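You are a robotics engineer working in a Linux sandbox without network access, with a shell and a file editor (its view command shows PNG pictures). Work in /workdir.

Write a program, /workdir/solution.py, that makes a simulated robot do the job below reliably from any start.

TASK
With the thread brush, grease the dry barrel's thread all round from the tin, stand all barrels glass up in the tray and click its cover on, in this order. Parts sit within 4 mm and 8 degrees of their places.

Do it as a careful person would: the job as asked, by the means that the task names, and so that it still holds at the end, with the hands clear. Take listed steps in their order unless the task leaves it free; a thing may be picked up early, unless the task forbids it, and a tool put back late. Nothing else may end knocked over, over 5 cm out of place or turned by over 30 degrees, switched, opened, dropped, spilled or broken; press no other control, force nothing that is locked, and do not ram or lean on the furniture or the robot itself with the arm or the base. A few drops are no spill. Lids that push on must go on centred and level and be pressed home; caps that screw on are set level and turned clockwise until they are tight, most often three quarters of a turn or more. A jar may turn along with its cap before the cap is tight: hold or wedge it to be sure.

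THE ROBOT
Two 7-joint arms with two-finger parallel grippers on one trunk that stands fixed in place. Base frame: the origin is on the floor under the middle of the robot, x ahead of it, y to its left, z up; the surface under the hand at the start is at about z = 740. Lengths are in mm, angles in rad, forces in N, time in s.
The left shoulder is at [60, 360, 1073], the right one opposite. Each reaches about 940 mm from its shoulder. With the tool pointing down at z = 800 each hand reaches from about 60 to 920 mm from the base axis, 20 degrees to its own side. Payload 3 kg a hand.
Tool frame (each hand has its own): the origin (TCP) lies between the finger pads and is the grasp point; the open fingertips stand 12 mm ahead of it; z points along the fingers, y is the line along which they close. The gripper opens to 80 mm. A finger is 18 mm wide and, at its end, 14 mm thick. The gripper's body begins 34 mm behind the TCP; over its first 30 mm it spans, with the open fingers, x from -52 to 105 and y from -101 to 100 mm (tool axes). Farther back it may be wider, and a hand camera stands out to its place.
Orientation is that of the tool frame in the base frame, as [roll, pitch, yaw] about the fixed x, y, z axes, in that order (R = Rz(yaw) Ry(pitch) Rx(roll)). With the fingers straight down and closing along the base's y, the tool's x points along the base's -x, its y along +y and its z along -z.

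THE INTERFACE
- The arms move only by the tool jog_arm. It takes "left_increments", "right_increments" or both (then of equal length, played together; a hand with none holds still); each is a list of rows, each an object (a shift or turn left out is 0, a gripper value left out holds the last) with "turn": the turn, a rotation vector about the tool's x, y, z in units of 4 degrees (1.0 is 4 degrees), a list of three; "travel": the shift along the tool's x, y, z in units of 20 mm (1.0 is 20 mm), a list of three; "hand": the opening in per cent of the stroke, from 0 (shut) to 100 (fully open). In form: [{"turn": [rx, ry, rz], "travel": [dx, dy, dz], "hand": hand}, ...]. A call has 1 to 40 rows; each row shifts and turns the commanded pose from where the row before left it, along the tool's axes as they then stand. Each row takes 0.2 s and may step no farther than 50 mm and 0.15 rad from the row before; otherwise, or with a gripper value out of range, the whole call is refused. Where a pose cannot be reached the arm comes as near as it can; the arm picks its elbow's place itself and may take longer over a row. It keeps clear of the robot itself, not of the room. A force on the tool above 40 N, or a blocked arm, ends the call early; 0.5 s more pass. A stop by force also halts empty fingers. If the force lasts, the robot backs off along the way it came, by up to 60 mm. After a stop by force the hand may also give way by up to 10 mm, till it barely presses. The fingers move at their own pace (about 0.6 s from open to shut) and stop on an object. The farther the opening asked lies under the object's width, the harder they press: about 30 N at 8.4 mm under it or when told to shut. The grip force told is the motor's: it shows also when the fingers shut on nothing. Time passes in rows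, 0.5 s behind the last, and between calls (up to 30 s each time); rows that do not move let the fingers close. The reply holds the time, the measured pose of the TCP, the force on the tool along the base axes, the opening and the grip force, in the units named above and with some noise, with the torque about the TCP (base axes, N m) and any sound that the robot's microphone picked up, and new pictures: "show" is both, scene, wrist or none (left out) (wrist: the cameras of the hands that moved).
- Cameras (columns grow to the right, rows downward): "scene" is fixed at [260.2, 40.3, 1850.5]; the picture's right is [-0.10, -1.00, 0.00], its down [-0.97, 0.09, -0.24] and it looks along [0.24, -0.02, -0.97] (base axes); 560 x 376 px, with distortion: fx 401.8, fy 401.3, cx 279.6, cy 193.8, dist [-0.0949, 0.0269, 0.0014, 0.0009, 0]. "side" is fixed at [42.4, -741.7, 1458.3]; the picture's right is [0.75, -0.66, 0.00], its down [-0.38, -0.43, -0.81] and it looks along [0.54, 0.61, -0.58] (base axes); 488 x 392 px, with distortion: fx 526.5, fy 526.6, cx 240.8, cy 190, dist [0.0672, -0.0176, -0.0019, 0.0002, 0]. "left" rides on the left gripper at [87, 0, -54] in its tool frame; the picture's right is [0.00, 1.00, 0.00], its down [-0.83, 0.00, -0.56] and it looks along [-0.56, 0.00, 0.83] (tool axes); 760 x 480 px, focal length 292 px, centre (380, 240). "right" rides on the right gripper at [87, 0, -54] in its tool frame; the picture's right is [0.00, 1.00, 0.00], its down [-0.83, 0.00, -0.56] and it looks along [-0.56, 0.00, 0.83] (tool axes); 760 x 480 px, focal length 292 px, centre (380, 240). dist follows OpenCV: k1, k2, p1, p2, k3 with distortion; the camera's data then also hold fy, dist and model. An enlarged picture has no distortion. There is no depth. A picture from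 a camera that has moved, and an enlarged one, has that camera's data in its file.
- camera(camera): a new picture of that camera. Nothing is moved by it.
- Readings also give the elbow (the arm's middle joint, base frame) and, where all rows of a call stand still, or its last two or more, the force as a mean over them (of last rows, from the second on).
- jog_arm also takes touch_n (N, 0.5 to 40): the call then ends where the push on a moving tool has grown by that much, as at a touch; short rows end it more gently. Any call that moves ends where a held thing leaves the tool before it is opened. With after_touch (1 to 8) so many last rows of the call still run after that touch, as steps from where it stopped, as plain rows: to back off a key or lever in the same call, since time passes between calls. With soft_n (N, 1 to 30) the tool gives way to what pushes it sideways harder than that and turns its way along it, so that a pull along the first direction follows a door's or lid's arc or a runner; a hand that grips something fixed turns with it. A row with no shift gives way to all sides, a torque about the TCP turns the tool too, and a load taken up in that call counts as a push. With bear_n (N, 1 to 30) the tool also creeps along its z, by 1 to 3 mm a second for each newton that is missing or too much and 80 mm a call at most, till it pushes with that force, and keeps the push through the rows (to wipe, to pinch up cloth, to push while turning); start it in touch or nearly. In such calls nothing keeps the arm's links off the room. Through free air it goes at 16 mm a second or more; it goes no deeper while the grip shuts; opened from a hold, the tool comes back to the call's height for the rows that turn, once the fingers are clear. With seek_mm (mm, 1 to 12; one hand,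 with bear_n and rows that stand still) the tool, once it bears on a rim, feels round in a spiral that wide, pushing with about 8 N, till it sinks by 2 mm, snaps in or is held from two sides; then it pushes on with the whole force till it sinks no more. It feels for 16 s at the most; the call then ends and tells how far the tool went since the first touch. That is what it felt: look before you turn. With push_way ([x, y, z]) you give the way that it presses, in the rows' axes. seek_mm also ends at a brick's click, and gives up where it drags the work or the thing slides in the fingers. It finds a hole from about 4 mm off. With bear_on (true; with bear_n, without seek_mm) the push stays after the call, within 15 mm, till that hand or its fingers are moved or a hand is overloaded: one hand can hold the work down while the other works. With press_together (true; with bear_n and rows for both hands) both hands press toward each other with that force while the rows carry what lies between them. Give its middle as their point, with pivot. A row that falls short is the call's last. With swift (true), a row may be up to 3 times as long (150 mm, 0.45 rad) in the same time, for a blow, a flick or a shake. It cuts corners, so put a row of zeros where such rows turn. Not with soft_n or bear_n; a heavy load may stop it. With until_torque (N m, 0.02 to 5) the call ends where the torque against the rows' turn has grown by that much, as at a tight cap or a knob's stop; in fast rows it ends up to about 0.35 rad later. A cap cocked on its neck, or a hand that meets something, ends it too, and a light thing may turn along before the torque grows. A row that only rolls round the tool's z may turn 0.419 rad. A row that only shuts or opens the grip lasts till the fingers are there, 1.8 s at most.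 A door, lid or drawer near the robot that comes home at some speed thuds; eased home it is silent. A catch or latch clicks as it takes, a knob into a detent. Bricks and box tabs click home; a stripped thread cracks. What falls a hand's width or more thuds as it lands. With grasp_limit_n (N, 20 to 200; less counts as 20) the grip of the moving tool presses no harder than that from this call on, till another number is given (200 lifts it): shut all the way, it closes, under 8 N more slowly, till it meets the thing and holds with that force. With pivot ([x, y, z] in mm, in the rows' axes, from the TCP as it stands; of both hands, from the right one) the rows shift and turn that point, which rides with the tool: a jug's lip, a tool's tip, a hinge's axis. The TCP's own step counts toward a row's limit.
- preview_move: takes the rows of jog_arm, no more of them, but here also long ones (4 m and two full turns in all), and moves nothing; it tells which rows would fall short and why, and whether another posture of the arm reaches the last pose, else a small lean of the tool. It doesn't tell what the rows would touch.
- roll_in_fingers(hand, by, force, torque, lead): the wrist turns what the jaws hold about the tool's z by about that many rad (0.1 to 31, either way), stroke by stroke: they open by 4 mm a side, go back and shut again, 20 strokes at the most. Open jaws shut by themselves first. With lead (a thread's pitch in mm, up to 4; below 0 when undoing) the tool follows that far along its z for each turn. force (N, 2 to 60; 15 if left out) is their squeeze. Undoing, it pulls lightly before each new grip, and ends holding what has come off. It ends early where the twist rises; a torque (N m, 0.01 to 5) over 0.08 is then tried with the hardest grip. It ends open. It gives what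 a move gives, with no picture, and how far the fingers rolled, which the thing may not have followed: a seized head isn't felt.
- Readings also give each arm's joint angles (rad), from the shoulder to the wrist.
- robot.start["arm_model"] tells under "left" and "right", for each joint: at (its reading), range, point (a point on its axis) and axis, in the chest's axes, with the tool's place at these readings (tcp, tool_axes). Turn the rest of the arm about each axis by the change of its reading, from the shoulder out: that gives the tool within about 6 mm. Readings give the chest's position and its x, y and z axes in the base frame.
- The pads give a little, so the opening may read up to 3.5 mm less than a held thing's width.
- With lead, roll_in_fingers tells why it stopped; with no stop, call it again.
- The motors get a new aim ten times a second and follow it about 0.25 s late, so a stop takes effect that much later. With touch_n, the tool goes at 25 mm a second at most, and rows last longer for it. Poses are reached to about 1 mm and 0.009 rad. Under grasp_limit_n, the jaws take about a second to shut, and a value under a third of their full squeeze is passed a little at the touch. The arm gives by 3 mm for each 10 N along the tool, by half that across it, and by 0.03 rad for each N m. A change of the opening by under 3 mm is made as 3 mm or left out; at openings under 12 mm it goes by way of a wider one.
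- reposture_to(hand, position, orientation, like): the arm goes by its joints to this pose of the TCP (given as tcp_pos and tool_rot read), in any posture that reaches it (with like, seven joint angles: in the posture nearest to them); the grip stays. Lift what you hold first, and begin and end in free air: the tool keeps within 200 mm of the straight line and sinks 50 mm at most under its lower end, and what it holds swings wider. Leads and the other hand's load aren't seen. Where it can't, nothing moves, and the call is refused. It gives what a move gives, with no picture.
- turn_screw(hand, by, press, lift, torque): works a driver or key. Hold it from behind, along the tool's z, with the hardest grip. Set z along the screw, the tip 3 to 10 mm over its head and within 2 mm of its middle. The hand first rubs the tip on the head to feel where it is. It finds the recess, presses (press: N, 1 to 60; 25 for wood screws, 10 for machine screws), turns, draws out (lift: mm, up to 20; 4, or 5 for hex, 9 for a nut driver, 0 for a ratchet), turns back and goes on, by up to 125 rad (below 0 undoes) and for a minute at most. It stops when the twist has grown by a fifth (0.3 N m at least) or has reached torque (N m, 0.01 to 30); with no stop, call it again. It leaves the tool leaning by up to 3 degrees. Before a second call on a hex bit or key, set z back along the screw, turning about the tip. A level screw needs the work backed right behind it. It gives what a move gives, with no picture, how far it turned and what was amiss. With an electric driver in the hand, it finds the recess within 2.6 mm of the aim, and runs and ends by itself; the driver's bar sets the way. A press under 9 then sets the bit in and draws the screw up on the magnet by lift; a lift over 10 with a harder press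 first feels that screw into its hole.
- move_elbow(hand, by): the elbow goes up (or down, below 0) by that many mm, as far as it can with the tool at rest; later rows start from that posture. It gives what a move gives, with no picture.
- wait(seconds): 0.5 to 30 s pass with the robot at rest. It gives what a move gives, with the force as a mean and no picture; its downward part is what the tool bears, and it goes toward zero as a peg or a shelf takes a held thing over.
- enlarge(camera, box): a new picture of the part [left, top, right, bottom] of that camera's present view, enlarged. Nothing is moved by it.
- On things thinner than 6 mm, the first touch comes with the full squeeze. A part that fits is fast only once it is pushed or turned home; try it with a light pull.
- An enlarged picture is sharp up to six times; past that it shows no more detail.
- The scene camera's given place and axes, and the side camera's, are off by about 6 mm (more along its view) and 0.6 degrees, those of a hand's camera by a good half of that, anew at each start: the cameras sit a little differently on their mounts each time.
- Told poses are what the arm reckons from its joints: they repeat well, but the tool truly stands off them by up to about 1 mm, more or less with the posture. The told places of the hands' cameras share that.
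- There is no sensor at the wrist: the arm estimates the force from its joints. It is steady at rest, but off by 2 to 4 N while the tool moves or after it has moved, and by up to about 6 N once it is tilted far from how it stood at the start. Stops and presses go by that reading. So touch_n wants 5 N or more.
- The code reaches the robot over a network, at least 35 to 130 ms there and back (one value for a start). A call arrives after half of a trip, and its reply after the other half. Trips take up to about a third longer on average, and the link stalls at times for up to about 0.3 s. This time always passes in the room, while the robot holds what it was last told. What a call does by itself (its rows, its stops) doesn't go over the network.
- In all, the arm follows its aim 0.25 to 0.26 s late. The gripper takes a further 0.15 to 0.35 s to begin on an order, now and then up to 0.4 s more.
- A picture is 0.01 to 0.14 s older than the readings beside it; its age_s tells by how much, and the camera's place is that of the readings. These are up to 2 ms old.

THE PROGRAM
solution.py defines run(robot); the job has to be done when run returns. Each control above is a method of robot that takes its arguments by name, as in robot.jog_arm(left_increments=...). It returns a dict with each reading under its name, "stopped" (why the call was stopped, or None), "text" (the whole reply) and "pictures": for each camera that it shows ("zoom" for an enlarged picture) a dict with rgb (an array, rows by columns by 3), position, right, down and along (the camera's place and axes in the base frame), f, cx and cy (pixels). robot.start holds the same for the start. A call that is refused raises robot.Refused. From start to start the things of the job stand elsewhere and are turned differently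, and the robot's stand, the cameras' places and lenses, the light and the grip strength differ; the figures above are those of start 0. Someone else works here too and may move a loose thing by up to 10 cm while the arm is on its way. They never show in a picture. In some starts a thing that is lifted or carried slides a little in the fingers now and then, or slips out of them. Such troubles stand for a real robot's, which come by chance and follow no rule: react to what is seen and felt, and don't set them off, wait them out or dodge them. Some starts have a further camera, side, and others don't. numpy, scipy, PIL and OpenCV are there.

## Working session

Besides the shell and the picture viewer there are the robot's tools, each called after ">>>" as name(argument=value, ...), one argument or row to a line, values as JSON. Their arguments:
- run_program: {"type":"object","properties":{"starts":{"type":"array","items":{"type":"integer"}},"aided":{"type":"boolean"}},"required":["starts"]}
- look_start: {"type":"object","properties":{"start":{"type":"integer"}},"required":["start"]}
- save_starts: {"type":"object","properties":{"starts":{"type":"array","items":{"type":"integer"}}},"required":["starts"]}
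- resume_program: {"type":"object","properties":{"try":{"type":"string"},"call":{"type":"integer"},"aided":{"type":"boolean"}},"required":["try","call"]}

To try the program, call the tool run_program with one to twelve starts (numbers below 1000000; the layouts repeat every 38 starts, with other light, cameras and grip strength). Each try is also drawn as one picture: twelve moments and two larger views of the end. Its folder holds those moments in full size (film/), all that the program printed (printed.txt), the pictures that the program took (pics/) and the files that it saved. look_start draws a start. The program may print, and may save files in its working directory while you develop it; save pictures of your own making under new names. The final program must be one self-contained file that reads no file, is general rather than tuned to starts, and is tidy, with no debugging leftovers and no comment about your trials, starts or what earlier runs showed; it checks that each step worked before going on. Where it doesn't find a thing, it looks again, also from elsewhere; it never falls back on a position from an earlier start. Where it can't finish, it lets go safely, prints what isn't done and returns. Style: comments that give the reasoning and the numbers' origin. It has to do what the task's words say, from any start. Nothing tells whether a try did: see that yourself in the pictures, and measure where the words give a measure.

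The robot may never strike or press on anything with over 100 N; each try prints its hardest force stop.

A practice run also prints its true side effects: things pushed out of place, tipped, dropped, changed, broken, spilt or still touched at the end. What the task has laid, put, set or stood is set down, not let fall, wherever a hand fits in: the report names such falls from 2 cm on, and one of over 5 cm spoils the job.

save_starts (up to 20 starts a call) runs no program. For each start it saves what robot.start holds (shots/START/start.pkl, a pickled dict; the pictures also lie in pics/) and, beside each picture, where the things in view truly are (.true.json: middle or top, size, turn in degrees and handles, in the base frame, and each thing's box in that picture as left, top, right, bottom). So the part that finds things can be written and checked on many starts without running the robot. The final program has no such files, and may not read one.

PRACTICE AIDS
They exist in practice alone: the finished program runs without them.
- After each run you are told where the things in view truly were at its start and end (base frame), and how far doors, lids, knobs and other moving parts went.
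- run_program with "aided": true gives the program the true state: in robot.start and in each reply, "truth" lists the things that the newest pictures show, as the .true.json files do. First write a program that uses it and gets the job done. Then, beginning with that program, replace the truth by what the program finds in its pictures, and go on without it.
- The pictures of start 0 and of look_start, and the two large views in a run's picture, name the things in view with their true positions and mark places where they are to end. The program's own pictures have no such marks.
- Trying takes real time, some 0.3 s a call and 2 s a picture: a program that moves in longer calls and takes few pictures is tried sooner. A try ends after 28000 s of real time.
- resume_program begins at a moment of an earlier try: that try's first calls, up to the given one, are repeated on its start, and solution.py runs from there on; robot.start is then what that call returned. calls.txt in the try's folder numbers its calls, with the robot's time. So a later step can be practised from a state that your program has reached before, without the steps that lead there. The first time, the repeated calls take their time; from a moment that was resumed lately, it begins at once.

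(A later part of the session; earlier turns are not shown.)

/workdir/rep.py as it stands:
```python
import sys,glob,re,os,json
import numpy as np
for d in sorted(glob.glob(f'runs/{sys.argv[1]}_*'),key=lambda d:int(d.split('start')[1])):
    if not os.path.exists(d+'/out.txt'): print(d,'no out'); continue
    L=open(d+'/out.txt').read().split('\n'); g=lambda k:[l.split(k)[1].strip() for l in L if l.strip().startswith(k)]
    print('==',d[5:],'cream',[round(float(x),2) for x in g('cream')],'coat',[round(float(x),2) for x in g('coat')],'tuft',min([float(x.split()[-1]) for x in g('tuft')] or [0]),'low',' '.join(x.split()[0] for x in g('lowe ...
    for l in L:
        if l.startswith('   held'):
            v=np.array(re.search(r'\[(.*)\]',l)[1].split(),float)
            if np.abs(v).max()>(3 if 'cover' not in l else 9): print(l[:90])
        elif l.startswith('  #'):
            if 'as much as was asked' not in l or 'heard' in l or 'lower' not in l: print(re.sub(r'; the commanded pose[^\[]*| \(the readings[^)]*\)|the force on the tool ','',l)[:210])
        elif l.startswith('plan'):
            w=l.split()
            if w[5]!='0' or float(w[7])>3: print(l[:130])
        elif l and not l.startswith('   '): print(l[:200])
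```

>>> run_program(
  starts=[43],
  aided=true,
)

```text
start 43: the program ran to its end; ended at 978 s after 463 calls; force stops 0; side effects: none; picture: runs/024_start43/film.png
truly, at the start (base frame, mm): thread brush middle [570.0, -45.0, 774.0], turned 90.0 degrees; dry barrel middle [586.0, 93.0, 770.0], turned -168.0 degrees; small blister tray middle [735.0, 59.0, 763.0], turned 30.0 degrees; finished barrel middle [816.0, 309.0, 770.0], turned -120.0 degrees; finished barrel middle [547.0, 280.0, 770.0], turned 54.0 degrees; finished barrel middle [545.0, 192.0, 770.0], turned 39.0 degrees; finished barrel middle [891.0, 194.0, 752.0], turned -90.0 degrees; finished barrel middle [582.0, 142.0, 770.0], turned 40.0 degrees; finished barrel middle [710.0, 304.0, 770.0], turned -87.0 degrees; finished barrel middle [800.0, -118.0, 770.0], turned -75.0 degrees; small clear cover middle [855.0, -300.0, 762.0], turned -7.0 degrees; grease tin middle [664.0, -86.0, 762.0], turned -111.0 degrees
truly, at the end (base frame, mm): thread brush middle [571.0, -44.0, 774.0], turned 90.0 degrees; dry barrel middle [852.0, -255.0, 766.0], turned 177.0 degrees; small blister tray middle [832.0, -227.0, 758.0], turned -6.0 degrees; finished barrel middle [812.0, -205.0, 774.0], turned -155.0 degrees; finished barrel middle [901.0, -213.0, 770.0], turned 96.0 degrees; finished barrel middle [898.0, -259.0, 765.0], turned -113.0 degrees; finished barrel middle [767.0, -200.0, 772.0], turned -57.0 degrees; finished barrel middle [807.0, -250.0, 766.0], turned -17.0 degrees; finished barrel middle [857.0, -209.0, 771.0], turned -108.0 degrees; finished barrel middle [761.0, -244.0, 767.0], turned -110.0 degrees; small clear cover middle [848.0, -306.0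, 783.0], turned 1.0 degrees
```

```bash
cd /workdir && python3 rep.py 024 | cut -c1-230; grep -n "pressed\|cover\|small" runs/024_start43/out.txt | head
```

```text
== 024_start43 cream [0.61, 0.83, 0.83] coat [0.82] tuft 0.78 low -1.3 0.1 -0.3 0.3 0.0 0.0 -0.5 -0.1 -0.2 -0.2 -0.2 5.3 43.0
Starting over from a fresh look: a barrel is not where it was
plan 223 t 459 seat_next 0 left 8.4 [900.0, 195.5, 757.4, -3.1, -0.5] [570.0, 178.0, 769.4, -1.6, -0.5]
plan 235 t 489 seat_next 0 left 4.5 [570.0, 182.3, 769.5, -1.6, 0.6] [595.6, 126.7, 782.3, -2.5, -1.0]
   held 273 small cle [-2.2  0.4 -9.6] tilt 1
  # 276 close_tray stopped in row 17 (right hand): changed by as much as was asked[]
Starting over from a fresh look: the cover did not click
Starting over from a fresh look: the tray is not to be seen
Starting over from a fresh look: the tray is not to be seen
Starting over from a fresh look: the tray is not to be seen
Starting over from a fresh look: the tray is not to be seen
Starting over from a fresh look: the tray is not to be seen
Starting over from a fresh look: the tray is not to be seen
Starting over from a fresh look: the tray is not to be seen
Starting over from a fresh look: the tray is not to be seen
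Starting over from a fresh look: the tray is not to be seen
Starting over from a fresh look: the tray is not to be seen
49:   held 273 small cle [-2.2  0.4 -9.6] tilt 1
53:Starting over from a fresh look: the cover did not click
```

View /workdir/runs/024_start43/film.png

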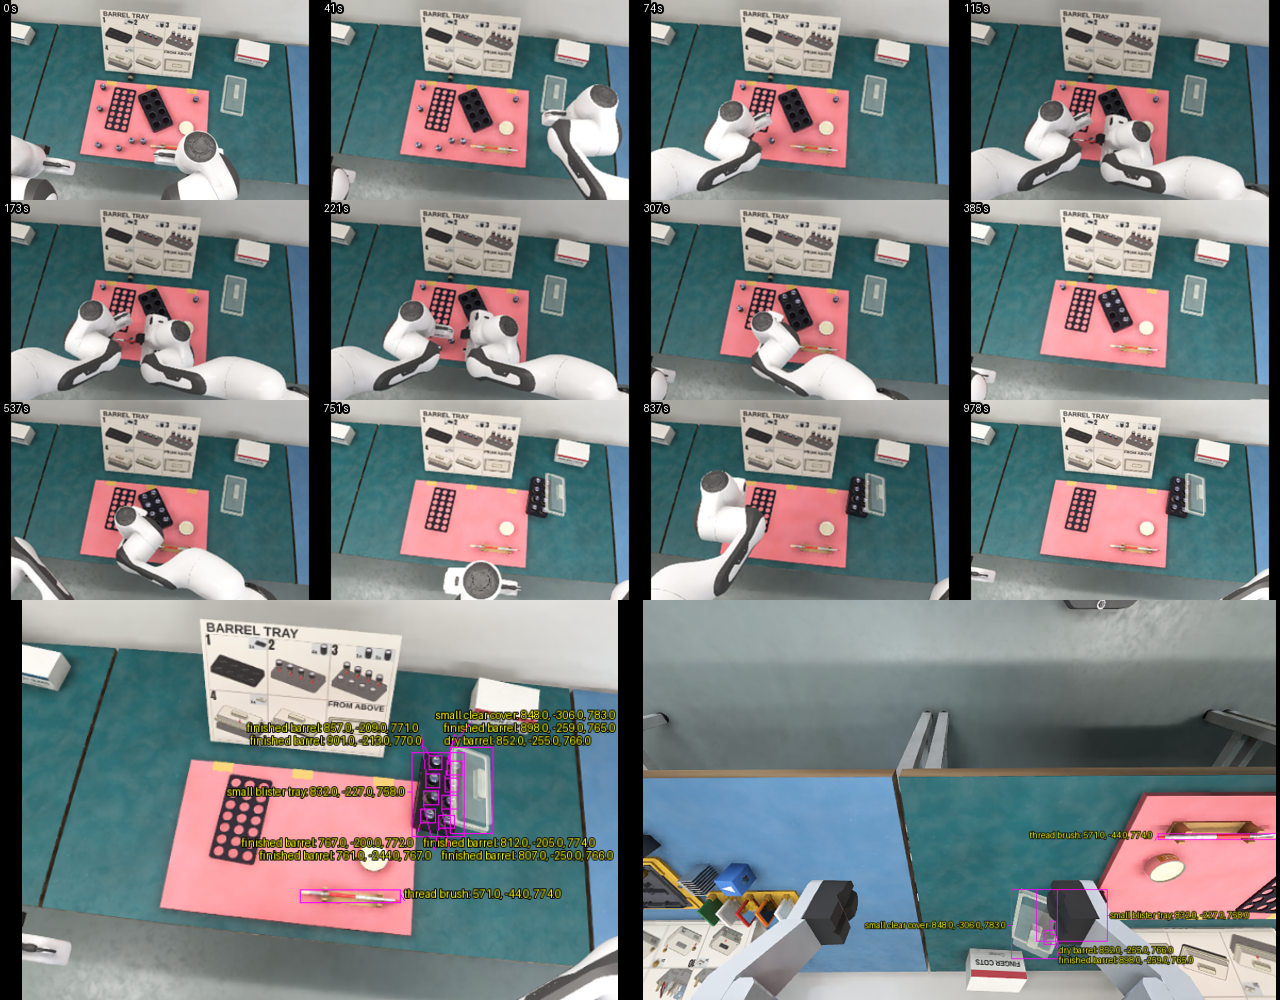

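```bash
cd /workdir; wc -l src/*.py; cat mk.sh; cat src/70_job.py
```

```text
   34 src/10_head.py
  157 src/20_arm.py
   76 src/30_shapes.py
   85 src/40_view.py
  400 src/50_find.py
  190 src/60_scene.py
  356 src/70_job.py
   44 src/dev_collect.py
   51 src/dev_log.py
 1393 total
#!/bin/bash
# usage: mk.sh [dev file]  -> builds solution.py
cd /workdir; cat src/[0-9]*.py > core.py
if [ -n "$1" ]; then cat core.py src/$1 > solution.py; else cp core.py solution.py; fi
python3 -m py_compile solution.py


# --------------------------------------------------------------------------
# The job
# --------------------------------------------------------------------------
# The brush is held 140 mm from its tip, the hand leaning 22 degrees: the wrist can then both
# point it steeply into the tin and hold it nearly level.
BRUSH_GRIP, BRUSH_LEAN = -35.0, np.radians(22)
ROLL = (0.6, -3.0)
THREAD_ROWS = (9.5, 16.5)


class Job:
    def __init__(self, robot):
        self.robot = robot
        self.left, self.right = self.arms = [Arm(robot, 'left'), Arm(robot, 'right')]
        self.scene = None
        self.greased = self.closed = False
        self.work_place = self.foot = self.brush_line = self.brush_home = None
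        self.rows_to_brush = list(THREAD_ROWS)

    # ---- moving ----------------------------------------------------------
    def other(self, arm):
        return self.left if arm is self.right else self.right

    def travel(self, arm, goal, **options):
        """Rise clear of everything and go to a raised pose; near the other hand, go straight and don't turn."""
        def stand_off(q):
            return moved(q, [0, arm.sign * max(0, 240 - apart(q, self.other(arm).q)), 0])
        start = at_height(arm.q, max(arm.q[2], HOVER))
        way = self.scene.route(arm, stand_off(start), stand_off(goal), arm.load) if self.scene else []
        arm.move(start, stand_off(start), *way, goal, **options)

    def park(self, arm):
        if np.linalg.norm((arm.q - arm.park_pose)[:3]) > 20:
            self.travel(arm, at_height(arm.park_pose, max(HOVER + 60, arm.q[2])), rest=0)
            arm.move(arm.park_pose)

    def first_feasible(self, plans):
        """The cheapest plan that the arm itself says it can follow, the other arm drawn aside."""
        for plan in sorted(plans, key=lambda plan: plan.cost)[:25]:
            self.park(self.other(plan.arm))
            way = [at_height(plan.arm.q, max(plan.arm.q[2], HOVER))]
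            for q in [plan.put] if plan.arm.load else [plan.take, plan.put]:
                way += self.scene.route(plan.arm, way[-1], at_height(q, HOVER)) + [q, at_height(q, HOVER)]
            if plan.arm.can_follow(*way):
                return plan
        raise Trouble('no way to reach it')

    def holds(self, arm):
        return arm.load is not None and abs(arm.width() - arm.load.width) < 2.5

    def check_hold(self, arm):
        if not self.holds(arm):
            raise Trouble(f'the {arm.name} hand has lost its hold')

    def take(self, arm, thing, q, width, hover=HOVER):
        """Go down round the thing, shut the fingers and lift it; width is what they should then read."""
        if not arm.go(q, step=5, touch_n=10):
            raise Trouble('the fingers met something on the way down')
        arm.load = Load(thing, to_tool(q, thing.points()), q, width)
        arm.move(opening=0, rest=5)
        self.check_hold(arm)
        arm.move(at_height(q, hover), step=15)
        self.check_hold(arm)

    def lower(self, arm, q):
        """Lower the load by touch to 1.5 mm past its place; returns how far above that it came to rest."""
        if arm.go(at_height(q, q[2] + 24), step=5, rest=0, touch_n=9):
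            arm.go(at_height(q, q[2] - 1.5), step=3, touch_n=8)
        return arm.measured()[2] - q[2]

    def release(self, arm):
        arm.move(opening=arm.load.width + 9 if arm.load.width > 15 else 26, rest=4)
        arm.load = None
        arm.move(at_height(arm.q, HOVER), step=15, rest=0)

    def put_back(self, arm):
        if self.holds(arm):
            self.travel(arm, at_height(arm.load.back_to, HOVER + 15))
            self.lower(arm, arm.load.back_to)
            if arm.load.thing is self.scene.brush:
                self.scene.brush = self.brush_home
        if arm.load:
            self.release(arm)

    def clear_hands(self):
        """Put back whatever is held and draw both arms aside."""
        for arm in (self.right, self.left):
            self.put_back(arm)
            self.park(arm)

    # ---- looking ---------------------------------------------------------
    def survey(self, shift):
        """Look at the bench from all round with both hands' cameras; shift moves the viewpoints."""
        self.left.move(pose((400 + 2 * shift, 3 * shift, 1060)), opening=80)
        views = [self.left.look()]
        mat = find_mat(views)
        if mat is None:
            raise Trouble('the mat is not to be seen')
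        x, y = mat.place[:2] + [25 - abs(shift), 10 + shift]
        for arm in self.arms:
            s = arm.sign
            stops = [pose((x - 70, y + 100 * s, 990)), pose((x - 40, y + 200 * s, 990), -1.57 * s),
                     pose((x, y + 110 * s, 990), -3.1 * s)]
            for q in stops + [pose((x - 70, y - 380, 990))] * (arm is self.right):
                arm.go(q, opening=80)
                views.append(arm.look())
            arm.move(arm.park_pose)
        old, self.scene = self.scene, Scene(views, self.arms, self.brush_home)
        self.brush_home = self.scene.brush_home
        barrels = self.scene.barrels
        if len(barrels) + self.scene.filled.sum() != len(POCKETS):
            raise Trouble(f'{len(barrels) + self.scene.filled.sum()} barrels are to be seen')
        if not self.greased:
            # A partly greased barrel may look finished, so those known as finished are ruled out first.
            known = [b.place for b in old.barrels if not b.dry] if old and any(b.dry for b in old.barrels) else []
            unknown = [b for b in barrels if all(apart(b.place, place) > 8 for place in known)]
            min(unknown or barrels, key=lambda b: greasiness(views, b.place, b.axis)).dry = True

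    # ---- barrels ---------------------------------------------------------
    def take_barrel(self, arm, barrel, q):
        self.travel(arm, at_height(q, HOVER), opening=TAKING)
        planned = Barrel(barrel.place, barrel.axis)
        if not barrel.refine([arm.look()]) or apart(barrel.place, planned.place) > 5:
            raise Trouble('a barrel is not where it was')
        q = moved(q, barrel.place - planned.place)
        q[3] += np.cross(planned.axis, barrel.axis)[2]
        arm.move(at_height(q, HOVER), rest=0)
        self.take(arm, barrel, q, 23)

    def deliver(self, plan):
        """Set the held barrel down as planned: in a pocket, or on the mat to be taken anew."""
        scene, arm, barrel, q = self.scene, plan.arm, plan.arm.load.thing, plan.put
        pocket = next((k for k in range(len(POCKETS)) if apart(scene.seated(k).place, plan.result.place) < 5), None)
        self.travel(arm, at_height(q, HOVER))
        self.check_hold(arm)
        if pocket is not None:
            if not scene.tray.refine([arm.look()]):
                raise Trouble('the tray is not where it was')
            q = moved(q, scene.seated(pocket).place - plan.result.place)
            arm.move(at_height(q, HOVER), rest=0)
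        # A barrel that has slid in the fingers touches down early; on a pocket's rim it would be 18 mm.
        if self.lower(arm, q) > 11:
            raise Trouble('a barrel did not go down into its place')
        self.check_hold(arm)
        self.release(arm)
        if pocket is None:
            barrel.place, barrel.axis, barrel.staged = plan.result.place, plan.result.axis, True
        else:
            scene.filled[pocket] = True
            scene.barrels.remove(barrel)

    def with_stagings(self, barrel, plans):
        """The plans, and if none is easy, also those that first move the barrel to a handier place."""
        if min([NO_WAY] + [plan.cost for plan in plans]) > 3.5 and not (barrel.staged and barrel.upright):
            return plans + self.scene.stagings(self.arms, barrel)
        return plans

    def seat_next(self):
        barrel = min(self.scene.barrels, key=lambda b: (not b.staged, not b.upright, b.place[0]))
        plan = self.first_feasible(self.with_stagings(barrel, self.scene.seatings(self.arms, barrel)))
        self.take_barrel(plan.arm, barrel, plan.take)
        self.deliver(plan)

    # ---- greasing --------------------------------------------------------
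    def take_dry_barrel(self):
        """The left hand must hold it straight from above, to roll it about its own axis."""
        barrel = next(b for b in self.scene.barrels if b.dry)
        for _ in range(4):
            grips = self.scene.grips(self.left, barrel, [0.0]) if barrel.upright else []
            plans = [Plan(cost, self.left, take, pose(self.work_place), None) for cost, take in grips]
            plan = self.first_feasible(self.with_stagings(barrel, plans))
            self.take_barrel(plan.arm, barrel, plan.take)
            if plan.result is None:
                return
            self.deliver(plan)
        raise Trouble('the dry barrel is out of reach')

    def take_brush(self):
        arm, expected = self.right, self.scene.brush
        yaw = wrap(expected.yaw - 0.8) + 0.8
        self.travel(arm, pose(at_height(pose(expected.place), HOVER + 15), yaw - np.pi / 2), opening=28)
        brush = find_brush([arm.look()], [expected.place[2]])
        if brush is None or apart(brush.place, expected.place) > 8:
            raise Trouble('the brush is not where it was')
        self.scene.brush = brush
        if apart(brush.place, self.brush_home.place) < 8:
            self.brush_home = brush
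        q = pose(brush.at([BRUSH_GRIP, 0, 0])[0], yaw + wrap(brush.yaw - yaw), BRUSH_LEAN)
        q[2] = max(q[2], ground_under(self.scene.mat, q[:3]) + tip_depth(BRUSH_LEAN) + 1.5)
        self.travel(arm, at_height(q, HOVER + 15))
        self.take(arm, brush, q, 7.5, HOVER + 15)
        self.note_brush_line(to_tool(q, brush.at([[BRUSH_GRIP, 0, 0], [BRUSH_HALF, 0, 0]])))

    def note_brush_line(self, line):
        """Note how the brush lies in the hand, and with it the pose that lays it level on its rest."""
        self.brush_line, home = line, self.brush_home
        q = self.brush_pose(home.at([BRUSH_HALF, 0, 0])[0], 0, wrap(home.yaw - 0.8) + 0.8)
        self.right.load = self.right.load._replace(back_to=q)

    def brush_pose(self, tip, elevation, yaw=np.pi / 2):
        """The right hand's pose that puts the brush's tip there, pointing up by the elevation."""
        grip, end = self.brush_line
        way = unit(end - grip)
        return pose_for(tip, end, yaw, elevation + np.arctan2(way[2], -way[0]))

    def roll_to(self, yaw, turn=0.4):
        self.left.move(pose(self.work_place, yaw), turn=turn)
        self.check_hold(self.left)

    def nearer_first(self, rolls):
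        return sorted(rolls, key=lambda roll: abs(roll - self.left.q[3]))

    def measure_brush(self):
        """Show the brush to the left camera from both sides, for it pivots in the fingers under 3 N."""
        arm = self.right
        self.travel(arm, self.brush_pose(self.foot + [0, -40, 10], 0.05))
        self.check_hold(arm)
        views = []
        for roll in self.nearer_first(ROLL):
            self.roll_to(roll)
            views.append(self.left.look())
        line = find_brush_line(views, *to_room(arm.q, self.brush_line))
        if line is None:
            raise Trouble('the brush is not to be seen in the hand')
        self.note_brush_line(to_tool(arm.q, line))
        tuft = line[1] - np.arange(3, 12)[:, None] * unit(line[1] - line[0])
        return mean([mean(view.sample('cream', tuft)) for view in views])

    def dip(self):
        arm, tin = self.right, self.scene.tin
        self.travel(arm, pose(tin.place + [-60, 10, 135], np.pi / 2))
        if not tin.refine([arm.look()]):
            raise Trouble('the tin is not where it was')
        above = self.brush_pose(tin.place + 60 * UP, -0.78)
        arm.move(above, moved(above, -35 * UP), rest=0)
        arm.go(moved(above, (GREASE_LEVEL - 1.5 - 60) * UP), step=3, rest=2, touch_n=10)
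        arm.move(above, rest=0)

    def stroke(self, side, height):
        """Lay the tuft's side against the thread and roll the barrel past it by more than half a turn."""
        def beside(gap, past):
            return self.brush_pose(self.foot + [side * gap, past, height], 0.14)
        self.right.move(beside(24, -30), beside(24, 5), rest=0)
        self.right.move(beside(13.5, 5), step=4)
        for roll in self.nearer_first(ROLL)[::-1]:
            self.roll_to(roll, turn=0.11)
        self.right.move(beside(24, 5), beside(24, -30), rest=0)
        self.check_hold(self.right)

    def coat_is_whole(self):
        """Turn the barrel before the right camera, which keeps clear of the left hand's sweep."""
        self.travel(self.right, pose(self.foot + [0, -150, 15], np.pi / 2, 0.52), opening=80)
        views = []
        for roll in np.linspace(*self.nearer_first((1.2, -3.7)), 5):
            self.roll_to(roll)
            views.append(self.right.look_closely(self.foot + 14 * UP, 70))
        print('   coat', thinnest_coat(views, self.foot))
        return thinnest_coat(views, self.foot) > 0.6

    def grease(self):
        scene = self.scene
        self.work_place = scene.work_place()
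        self.take_dry_barrel()
        self.travel(self.left, pose(self.work_place, ROLL[0]))
        self.foot = self.work_place - (TIPS_OVER_FOOT + 12) * UP
        if self.rows_to_brush:
            self.take_brush()
            print('   cream', self.measure_brush())
        while self.rows_to_brush:
            self.dip()
            print('   cream', self.measure_brush())
            for side in (-1, 1):
                self.stroke(side, self.rows_to_brush[0])
            self.rows_to_brush.pop(0)
        self.put_back(self.right)
        if not self.coat_is_whole():
            self.rows_to_brush = list(THREAD_ROWS)
            raise Trouble('the thread is not greased all round')
        self.greased = True
        self.park(self.right)
        barrel = self.left.load.thing
        plans = scene.deliveries(self.left, barrel, self.left.load.back_to, scene.pockets(self.arms) + scene.stands(barrel))
        self.deliver(self.first_feasible(plans))

    def tidy_brush(self):
        """Lay the brush back on its rest if it has fallen or been moved."""
        if np.linalg.norm(self.scene.brush.place - self.brush_home.place) > 15:
            self.park(self.left)
            self.take_brush()
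            self.put_back(self.right)

    # ---- the cover -------------------------------------------------------
    def close_tray(self):
        scene, high = self.scene, HOVER + 25
        plan = self.first_feasible(plan for arm in self.arms for plan in scene.cover_plans(arm))
        arm = plan.arm
        self.travel(arm, at_height(plan.put, HOVER + 70), opening=80)
        views = [arm.look()]
        self.travel(arm, at_height(plan.take, HOVER + 50))
        cover = Thing(COVER, scene.cover.place, scene.cover.yaw)
        if not scene.cover.refine([arm.look()]):
            raise Trouble('the cover is not where it was')
        take = carried_along(plan.take, cover, scene.cover)
        arm.move(at_height(take, take[2] + 40), opening=TAKING, rest=2)
        self.take(arm, scene.cover, take, 21.5, high)
        tray = Thing(TRAY, scene.tray.place, scene.tray.yaw)
        scene.tray.refine(views)
        put = carried_along(plan.put, tray, scene.tray)
        self.travel(arm, at_height(put, high))
        self.check_hold(arm)
        arm.look()
        self.lower(arm, moved(put, 3 * UP))
        for force in (25, 37):
            arm.go(moved(put, -15 * UP), step=1.5, touch_n=force)
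            if 'snap' in arm.reply['text']:
                break
        else:
            raise Trouble('the cover did not click')
        print('   pressed', (arm.measured() - put)[:3].round(1), arm.reading('wrist_force'))
        arm.go(put, step=3)
        self.release(arm)
        self.travel(arm, at_height(put, HOVER + 70), opening=80)
        arm.look()
        self.closed = True

    def work(self):
        if not self.greased:
            self.grease()
        self.tidy_brush()
        for _ in range(3 * len(POCKETS)):
            if self.scene.barrels:
                self.seat_next()
        self.close_tray()


def carried_along(q, old, new):
    """A pose planned for a thing, after the thing was found to lie a little differently."""
    return pose(new.at(old.own(q[:3]))[0], q[3] + new.yaw - old.yaw, q[4])


def run(robot):
    job = Job(robot)
    for attempt in range(12):
        try:
            job.clear_hands()
            job.survey((0, 20, -20)[attempt % 3])
            job.work()
            break
        except Trouble as trouble:
            print('Starting over from a fresh look:', trouble)
    try:
        job.clear_hands()
    except Trouble as trouble:
        print('The hands may not be clear:', trouble)
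```

```bash
cd /workdir; cat src/10_head.py src/20_arm.py src/30_shapes.py src/40_view.py
```

```text
from collections import namedtuple
from functools import lru_cache

import cv2
import numpy as np
from scipy.ndimage import map_coordinates
from scipy.optimize import least_squares, minimize
from scipy.spatial.transform import Rotation


class Trouble(Exception):
    """A step did not work; whoever catches this looks again and retries."""


def unit(v):
    v = np.asarray(v, float)
    return v / (np.linalg.norm(v, axis=-1, keepdims=True) + 1e-12)


def heading(angle):
    return np.array([np.cos(angle), np.sin(angle), 0.0])


def wrap(angle, period=2 * np.pi):
    return (angle + period / 2) % period - period / 2


def apart(a, b):
    """Distance in the plane of the bench."""
    return np.linalg.norm(np.asarray(a)[..., :2] - np.asarray(b)[..., :2], axis=-1)


UP = np.array([0.0, 0.0, 1.0])

# --------------------------------------------------------------------------
# The arms
# --------------------------------------------------------------------------
# A pose is (x, y, z, yaw, lean, side). With all angles 0 the fingers point down and the camera
# is on the robot's side. Yaw gives the heading, the way that the camera looks; lean tips the
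# fingers toward the heading. Yaw is never wrapped, since the wrist cannot turn for ever.
FINGERS_DOWN = np.diag([-1.0, 1.0, -1.0])
CAMERA_AT = np.array([87.0, 0.0, -54.0])
CAMERA_AXES = np.array([[0, 1, 0], [-0.8272, 0, -0.5619], [-0.5619, 0, 0.8272]]).T


def pose(place, yaw=0.0, lean=0.0):
    """One pose, or one for each of many yaws."""
    return np.stack(np.broadcast_arrays(*place[:3], yaw, lean, 0.0), -1).astype(float)


def axes(q):
    """The tool's axes (as columns) of one pose or of many."""
    return Rotation.from_euler('ZYX', q[..., 3:] * [1, -1, 1]).as_matrix() @ FINGERS_DOWN


def to_room(q, points):
    return points @ np.swapaxes(axes(q), -1, -2) + q[..., None, :3]


def to_tool(q, points):
    return (points - q[:3]) @ axes(q)


def moved(q, shift):
    return q + np.concatenate([shift, np.zeros_like(shift)], -1)


def at_height(q, z):
    return moved(q, (z - q[..., 2:3]) * UP)


def pose_for(place, in_tool, yaw, lean):
    """The pose that brings a point riding with the tool to the given place."""
    q = pose(place, yaw, lean)
    return moved(q, -axes(q) @ in_tool)


def path_through(poses, step, turn):
    """Poses after the first along straight legs, no farther apart than step mm and turn rad."""
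    path = []
    for a, b in zip(poses, poses[1:]):
        n = int(np.ceil(max(np.linalg.norm((b - a)[:3]) / step, np.abs((b - a)[3:]).sum() / turn, 1e-6)))
        path += [a + (b - a) * (i + 1) / n for i in range(n)]
    return path


class Arm:
    def __init__(self, robot, name):
        self.robot, self.name, self.sign = robot, name, 1 if name == 'left' else -1
        self.shoulder = np.array([60.0, 360.0 * self.sign, 1073.0])
        self.park_pose = pose((380, 480 * self.sign, 1020))
        self.mount_error = np.zeros(6)
        self.load = None
        self.reply = robot.start
        self.q = np.zeros(6)
        self.q = self.measured()

    def reading(self, what):
        return np.array(self.reply[f'{self.name}_{what}'], float)

    def measured(self, among=None):
        """The measured pose, its yaw counted like that of the nearest pose among those given."""
        turn = Rotation.from_euler('xyz', self.reading('tool_rot')).as_matrix() @ FINGERS_DOWN
        q = np.r_[self.reading('tcp_pos'), Rotation.from_matrix(turn).as_euler('ZYX') * [1, -1, 1]]
        near = min(among or [self.q], key=lambda p: np.linalg.norm(p[:3] - q[:3]) + 50 * abs(wrap(p[3] - q[3])))
        q[3] = near[3] + wrap(q[3] - near[3])
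        return q

    def width(self):
        return float(self.reading('gripper_width'))

    def bearing(self, place):
        d = np.asarray(place)[..., :2] - self.shoulder[:2]
        return np.arctan2(d[..., 1], d[..., 0])

    def yaws(self, place):
        """Headings that the wrist can take over this place; its range is lopsided."""
        return self.bearing(place) - self.sign * np.arange(-1.8, 3.45, 0.13)

    def ease(self, qs):
        """How far inside the arm's range each pose lies: below 0 is out of it, 1 is comfortable.

        Link lengths are those of robot.start['arm_model']. The elbow is taken as straight above the
        line from shoulder to wrist; the arm picks its own, so preview_move has the last word."""
        qs = np.atleast_2d(qs)
        tool = axes(qs)
        z = tool[..., 2]
        flange = qs[:, :3] - 207 * z
        forearm = unit(flange - self.shoulder)
        for _ in range(4):
            out = unit(forearm - z * np.sum(forearm * z, 1, keepdims=True))
            line = flange - 88 * out - self.shoulder
            span = np.linalg.norm(line, axis=1)
            cosine = (span ** 2 + 392.8 ** 2 - 326.6 ** 2) / (2 * span * 392.8)
            dip = (np.arccos(np.clip(cosine, -1, 1)) + 0.212)[:, None]
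            line = unit(line)
            forearm = line * np.cos(dip) - unit(UP - line * line[:, 2:]) * np.sin(dip)
        bend = np.arctan2(np.sum(forearm * out, 1), np.sum(forearm * z, 1))
        roll = np.arctan2(np.sum(out * tool[..., 1], 1), -np.sum(out * tool[..., 0], 1))
        nominal = self.bearing(qs) - qs[:, 3]
        roll = self.sign * (nominal + wrap(roll - nominal))
        return np.min([(711 - span) / 25, (bend - 0.25) / 0.25, (3.5 - roll) / 0.4, (roll + 1.93) / 0.4,
                       (span - 250) / 50, np.ones(len(qs))], axis=0)

    def rows(self, path):
        rows = []
        for a, b in zip([self.q] + path, path):
            turn = Rotation.from_matrix(axes(a).T @ axes(b)).as_rotvec()
            rows.append({'travel': (to_tool(a, b[:3]) / 20).tolist(), 'turn': (np.degrees(turn) / 4).tolist()})
        return rows

    def can_follow(self, *poses):
        rows = self.rows(path_through([self.q, *poses], 250, 0.7))
        try:
            return 'every row is in reach' in self.robot.preview_move(**{self.name + '_increments': rows})['text']
        except self.robot.Refused:
            return False

    def go(self, *poses, opening=None, step=40, turn=0.14, rest=1, **options):
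        """Move through the poses (opening in mm); returns whether the tool got there.

        Rows count from the commanded pose, which is not told: self.q is its estimate. The measured
        pose strays from it by 0.5 mm and 0.005 rad, so it only partly corrects the estimate."""
        path = path_through([self.q, *poses], step, turn)
        path += [path[-1] if path else self.q] * rest
        while path:
            part, path = path[:40], path[40:]
            rows = self.rows(part)
            if opening is not None:
                rows[0]['hand'] = opening / 0.8
            self.reply = self.robot.jog_arm(**{self.name + '_increments': rows}, **options)
            if self.reply['stopped'] or 'out of reach' in self.reply['text']:
                self.q = self.measured([self.q] + part)
                return False
            self.q = part[-1] + (self.measured(part[-1:]) - part[-1]) * np.repeat([0.7, 0.4], 3)
        return True

    def move(self, *poses, **options):
        if not self.go(*poses, **options):
            raise Trouble(f"the {self.name} arm did not get there ({self.reply['stopped'] or 'out of reach'})")

    def look(self):
        return View(self.robot.camera(camera=self.name)['pictures'][self.name], self)

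    def look_closely(self, place, size):
        """An enlarged picture of so many mm round a place."""
        d = (to_tool(self.q, place) - CAMERA_AT) @ CAMERA_AXES
        middle, half = [380, 240] + 292 * d[:2] / d[2], 292 * size / 2 / d[2]
        box = np.r_[middle - half, middle + half].clip(0, [760, 480] * 2)
        return View(self.robot.enlarge(camera=self.name, box=box.round().astype(int).tolist())['pictures']['zoom'], self)

# --------------------------------------------------------------------------
# Shapes (mm), as measured in close pictures of the parts and of the hand
# --------------------------------------------------------------------------
BENCH = 740.0
MAT = BENCH + 12


def ring(radius, z, n=24):
    a = np.arange(n) * 2 * np.pi / n
    return np.stack([radius * np.cos(a), radius * np.sin(a), np.full(n, float(z))], 1)


def rounded(length, width, radius, z):
    """Outline of a rectangle with round corners."""
    a = (np.linspace(0, np.pi / 2, 5) + np.arange(4)[:, None] * np.pi / 2).ravel()
    x = np.repeat([1, -1, -1, 1], 5) * (length / 2 - radius) + radius * np.cos(a)
    y = np.repeat([1, 1, -1, -1], 5) * (width / 2 - radius) + radius * np.sin(a)
    return np.stack([x, y, np.full(20, float(z))], 1)


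def lattice(xs, ys, zs):
    return np.stack(np.meshgrid(xs, ys, zs, indexing='ij'), -1).reshape(-1, 3).astype(float)


def placed(points, place, yaw=0.0):
    """Points given in a thing's own frame, for one place and yaw or for many."""
    c, s = np.cos(yaw)[..., None], np.sin(yaw)[..., None]
    x, y, z = points.T
    return np.stack([c * x - s * y, s * x + c * y, z + 0 * c], -1) + np.asarray(place)[..., None, :3]


# A barrel: foot 0-5, thread 5-20, plain collar 20-36, glass on top; given about its middle.
BARREL_RADIUS, BARREL_HEIGHT = 12.0, 36.0
BARREL = np.vstack([ring(10, -18), ring(12, -13), ring(12, 18)])
TRAY = np.vstack([rounded(187.6, 98.4, 9.5, 0), rounded(187.6, 98.4, 9.5, 2), rounded(185.6, 95.7, 8.5, 21)])
TRAY_HEIGHT, POCKET_FLOOR = 22.0, 4.0
POCKETS = lattice([-67.5, -22.5, 22.5, 67.5], [-22.5, 22.5], [POCKET_FLOOR])
COVER = np.vstack([rounded(195.5, 105.2, 8.5, 0), rounded(191.3, 101.5, 8.5, 9.3), rounded(173.5, 83.3, 8, 29.4)])
COVER_HOME = 15.5  # of its rim over the tray's underside once it has clicked on
TIN = ring(30, 20, 32)
GREASE_LEVEL = 15.0
BRUSH = lattice([-105, 105], [-4.5, 4.5], [-4.5, 4.5])
BRUSH_HALF, RED_MIDDLE, REST_HEIGHT = 105.0, 15.5, 22.0


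def hand_pieces(opening):
    """The hand as convex pieces in the tool frame; the fingers come first."""
    pieces = []
    for side in (-1, 1):
        inner = side * opening / 2
        pieces.append(lattice([-9, 9], [inner, inner + side * 14], [-6, 12]))
        pieces.append(np.vstack([lattice([-9, 9], [inner, inner + side * 15], [-6]),
                                 lattice([-11, 11], [inner, inner + side * 26], [-20, -36])]))
    return pieces + [lattice([-21, 21], [-101, 101], [-34, -100]), lattice([-52, -21], [-18, 18], [-46, -82]),
                     np.array([[x, y, z] for x, z in ((92, -49), (105, -68), (85, -83), (71, -63), (21, -70))
                               for y in (-14.0, 14.0)]),
                     np.vstack([ring(46, -105, 8), ring(60, -260, 8)])]


@lru_cache(None)
def hand_points(opening):
    """Points all over the hand, closest together on its small pieces."""
    share = np.linspace(0, 1, 25)[:, None, None, None]
    points = []
    for piece in hand_pieces(opening):
        between = (piece * share + piece[:, None] * (1 - share)).reshape(-1, 3)
        spacing = np.ptp(piece, axis=0).min() / 2.5
        points += [piece, between[np.unique(np.round(between / spacing), axis=0, return_index=True)[1]]]
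    return np.vstack(points)


def tip_depth(lean):
    """How far the lowest corner of the fingertips lies under the TCP."""
    return 12 * np.cos(lean) + 9 * abs(np.sin(lean))


# --------------------------------------------------------------------------
# Pictures
# --------------------------------------------------------------------------
def ramp(x, zero, one):
    return np.clip((x - zero) / (one - zero), 0, 1)


class View:
    """One picture of a hand camera, turned into maps of how much each pixel is of one kind."""

    def __init__(self, picture, arm):
        self.arm, self.f = arm, picture['f']
        self.centre = np.array([picture['cx'], picture['cy']]) - 0.5
        self.told_place = np.array(picture['position'], float)
        self.told_axes = np.array([picture['right'], picture['down'], picture['along']], float).T
        self.shape = picture['rgb'].shape[:2]
        self.hidden = np.zeros(self.shape, np.uint8)
        self.q = arm.measured()
        for piece in hand_pieces(arm.width())[:4]:
            self.paint(self.hidden, to_room(self.q, piece), self.f / 30)
        if arm.load:
            self.paint(self.hidden, to_room(self.q, arm.load.points), self.f / 30)

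        # The mat is pink and the bench teal: both have red and green far apart and blue level with
        # green, while the parts are close to grey. They also give this picture's cast and exposure.
        r, g, b = cv2.GaussianBlur(picture['rgb'].astype(np.float32), (0, 0), 0.7).transpose(2, 0, 1) + 1
        level = (b > 0.85 * g) & (b < 1.2 * g)
        pink = level & (r > 1.35 * g) & (r < 2.3 * g) & (r > 140)
        teal = level & (g > 1.4 * r) & (g > 45)

        def usual(values, otherwise):
            return float(np.median(values)) if len(values) > 2000 else otherwise
        b = b * 1.03 / usual((b / g)[pink | teal], 1.03)
        top = np.maximum(r, np.maximum(g, b))
        mat = np.minimum(ramp((r - g) / usual((r - g)[pink], 105), 0.25, 0.8), ramp(r / usual(r[pink], 240), 0.35, 0.8))
        bench = ramp((g - r) / usual((g - r)[teal], 46), 0.2, 0.8)
        thing = 1 - np.maximum(mat, bench)
        self.maps = {
            'mat': mat * ramp(b / g, 0.75, 0.9),
            'thing': thing,
            'dark': thing * ramp(top, 135, 75),
            'glass': thing * ramp(top, 45, 80) * np.maximum(ramp(b / g, 1.02, 1.13), ramp(b, 190, 240)),
            'yellow': ramp(b / g, 0.99, 0.86) * ramp(g, 30, 55),
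            'cream': b / g,
            'pale': ramp(np.minimum(r, g), 140, 185) * ramp(r / g, 1.35, 1.15),
            'film': ramp(r / g, 0.62, 0.8) * ramp(r / g, 1.15, 1.0) * ramp(g, 75, 105),
            'red': ramp(r / g, 2.1, 2.8) * ramp(r, 110, 160) * ramp(b / g, 1.5, 1.25),
        }

    def pixels(self, points):
        error = self.arm.mount_error
        d = ((points - self.told_place) @ self.told_axes - error[:3]) @ cv2.Rodrigues(np.radians(error[3:]))[0]
        return self.centre + self.f * d[..., :2] / np.maximum(d[..., 2:], 1.0)

    def paint(self, mask, points, grow=0.0):
        """Mark the outline of a convex thing, grown by so many pixels."""
        u = self.pixels(points)[:, None] + ring(grow, 0, 8)[:, :2]
        cv2.fillConvexPoly(mask, cv2.convexHull(np.round(u.reshape(-1, 2).clip(-9e3, 9e3)).astype(np.int32)), 1)

    def read(self, kind, u, ignore=None):
        """A map's values at pixels; NaN off the picture and behind the hand."""
        image = np.where(self.hidden if ignore is None else self.hidden | ignore, np.nan, self.maps[kind])
        return map_coordinates(image, [u[..., 1], u[..., 0]], order=1, cval=np.nan)

    def sample(self, kind, points, ignore=None):
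        return self.read(kind, self.pixels(points), ignore)


def mean(values, axis=0, otherwise=np.nan):
    """Mean of what was seen."""
    values = np.asarray(values)
    seen = np.sum(~np.isnan(values), axis)
    return np.where(seen > 0, np.nansum(values, axis) / np.maximum(seen, 1), otherwise)


# The part of the bench that the hands can work on, in cells of 2 mm.
CELL = 2.0
GRID = lattice(np.arange(280, 1060, CELL), np.arange(-760, 560, CELL), [0]).reshape(390, 660, 3)


def from_above(views, kind, z):
    """For each view, a map of the bench that is true for what lies at height z."""
    return np.array([view.sample(kind, GRID + z * UP) for view in views])
```

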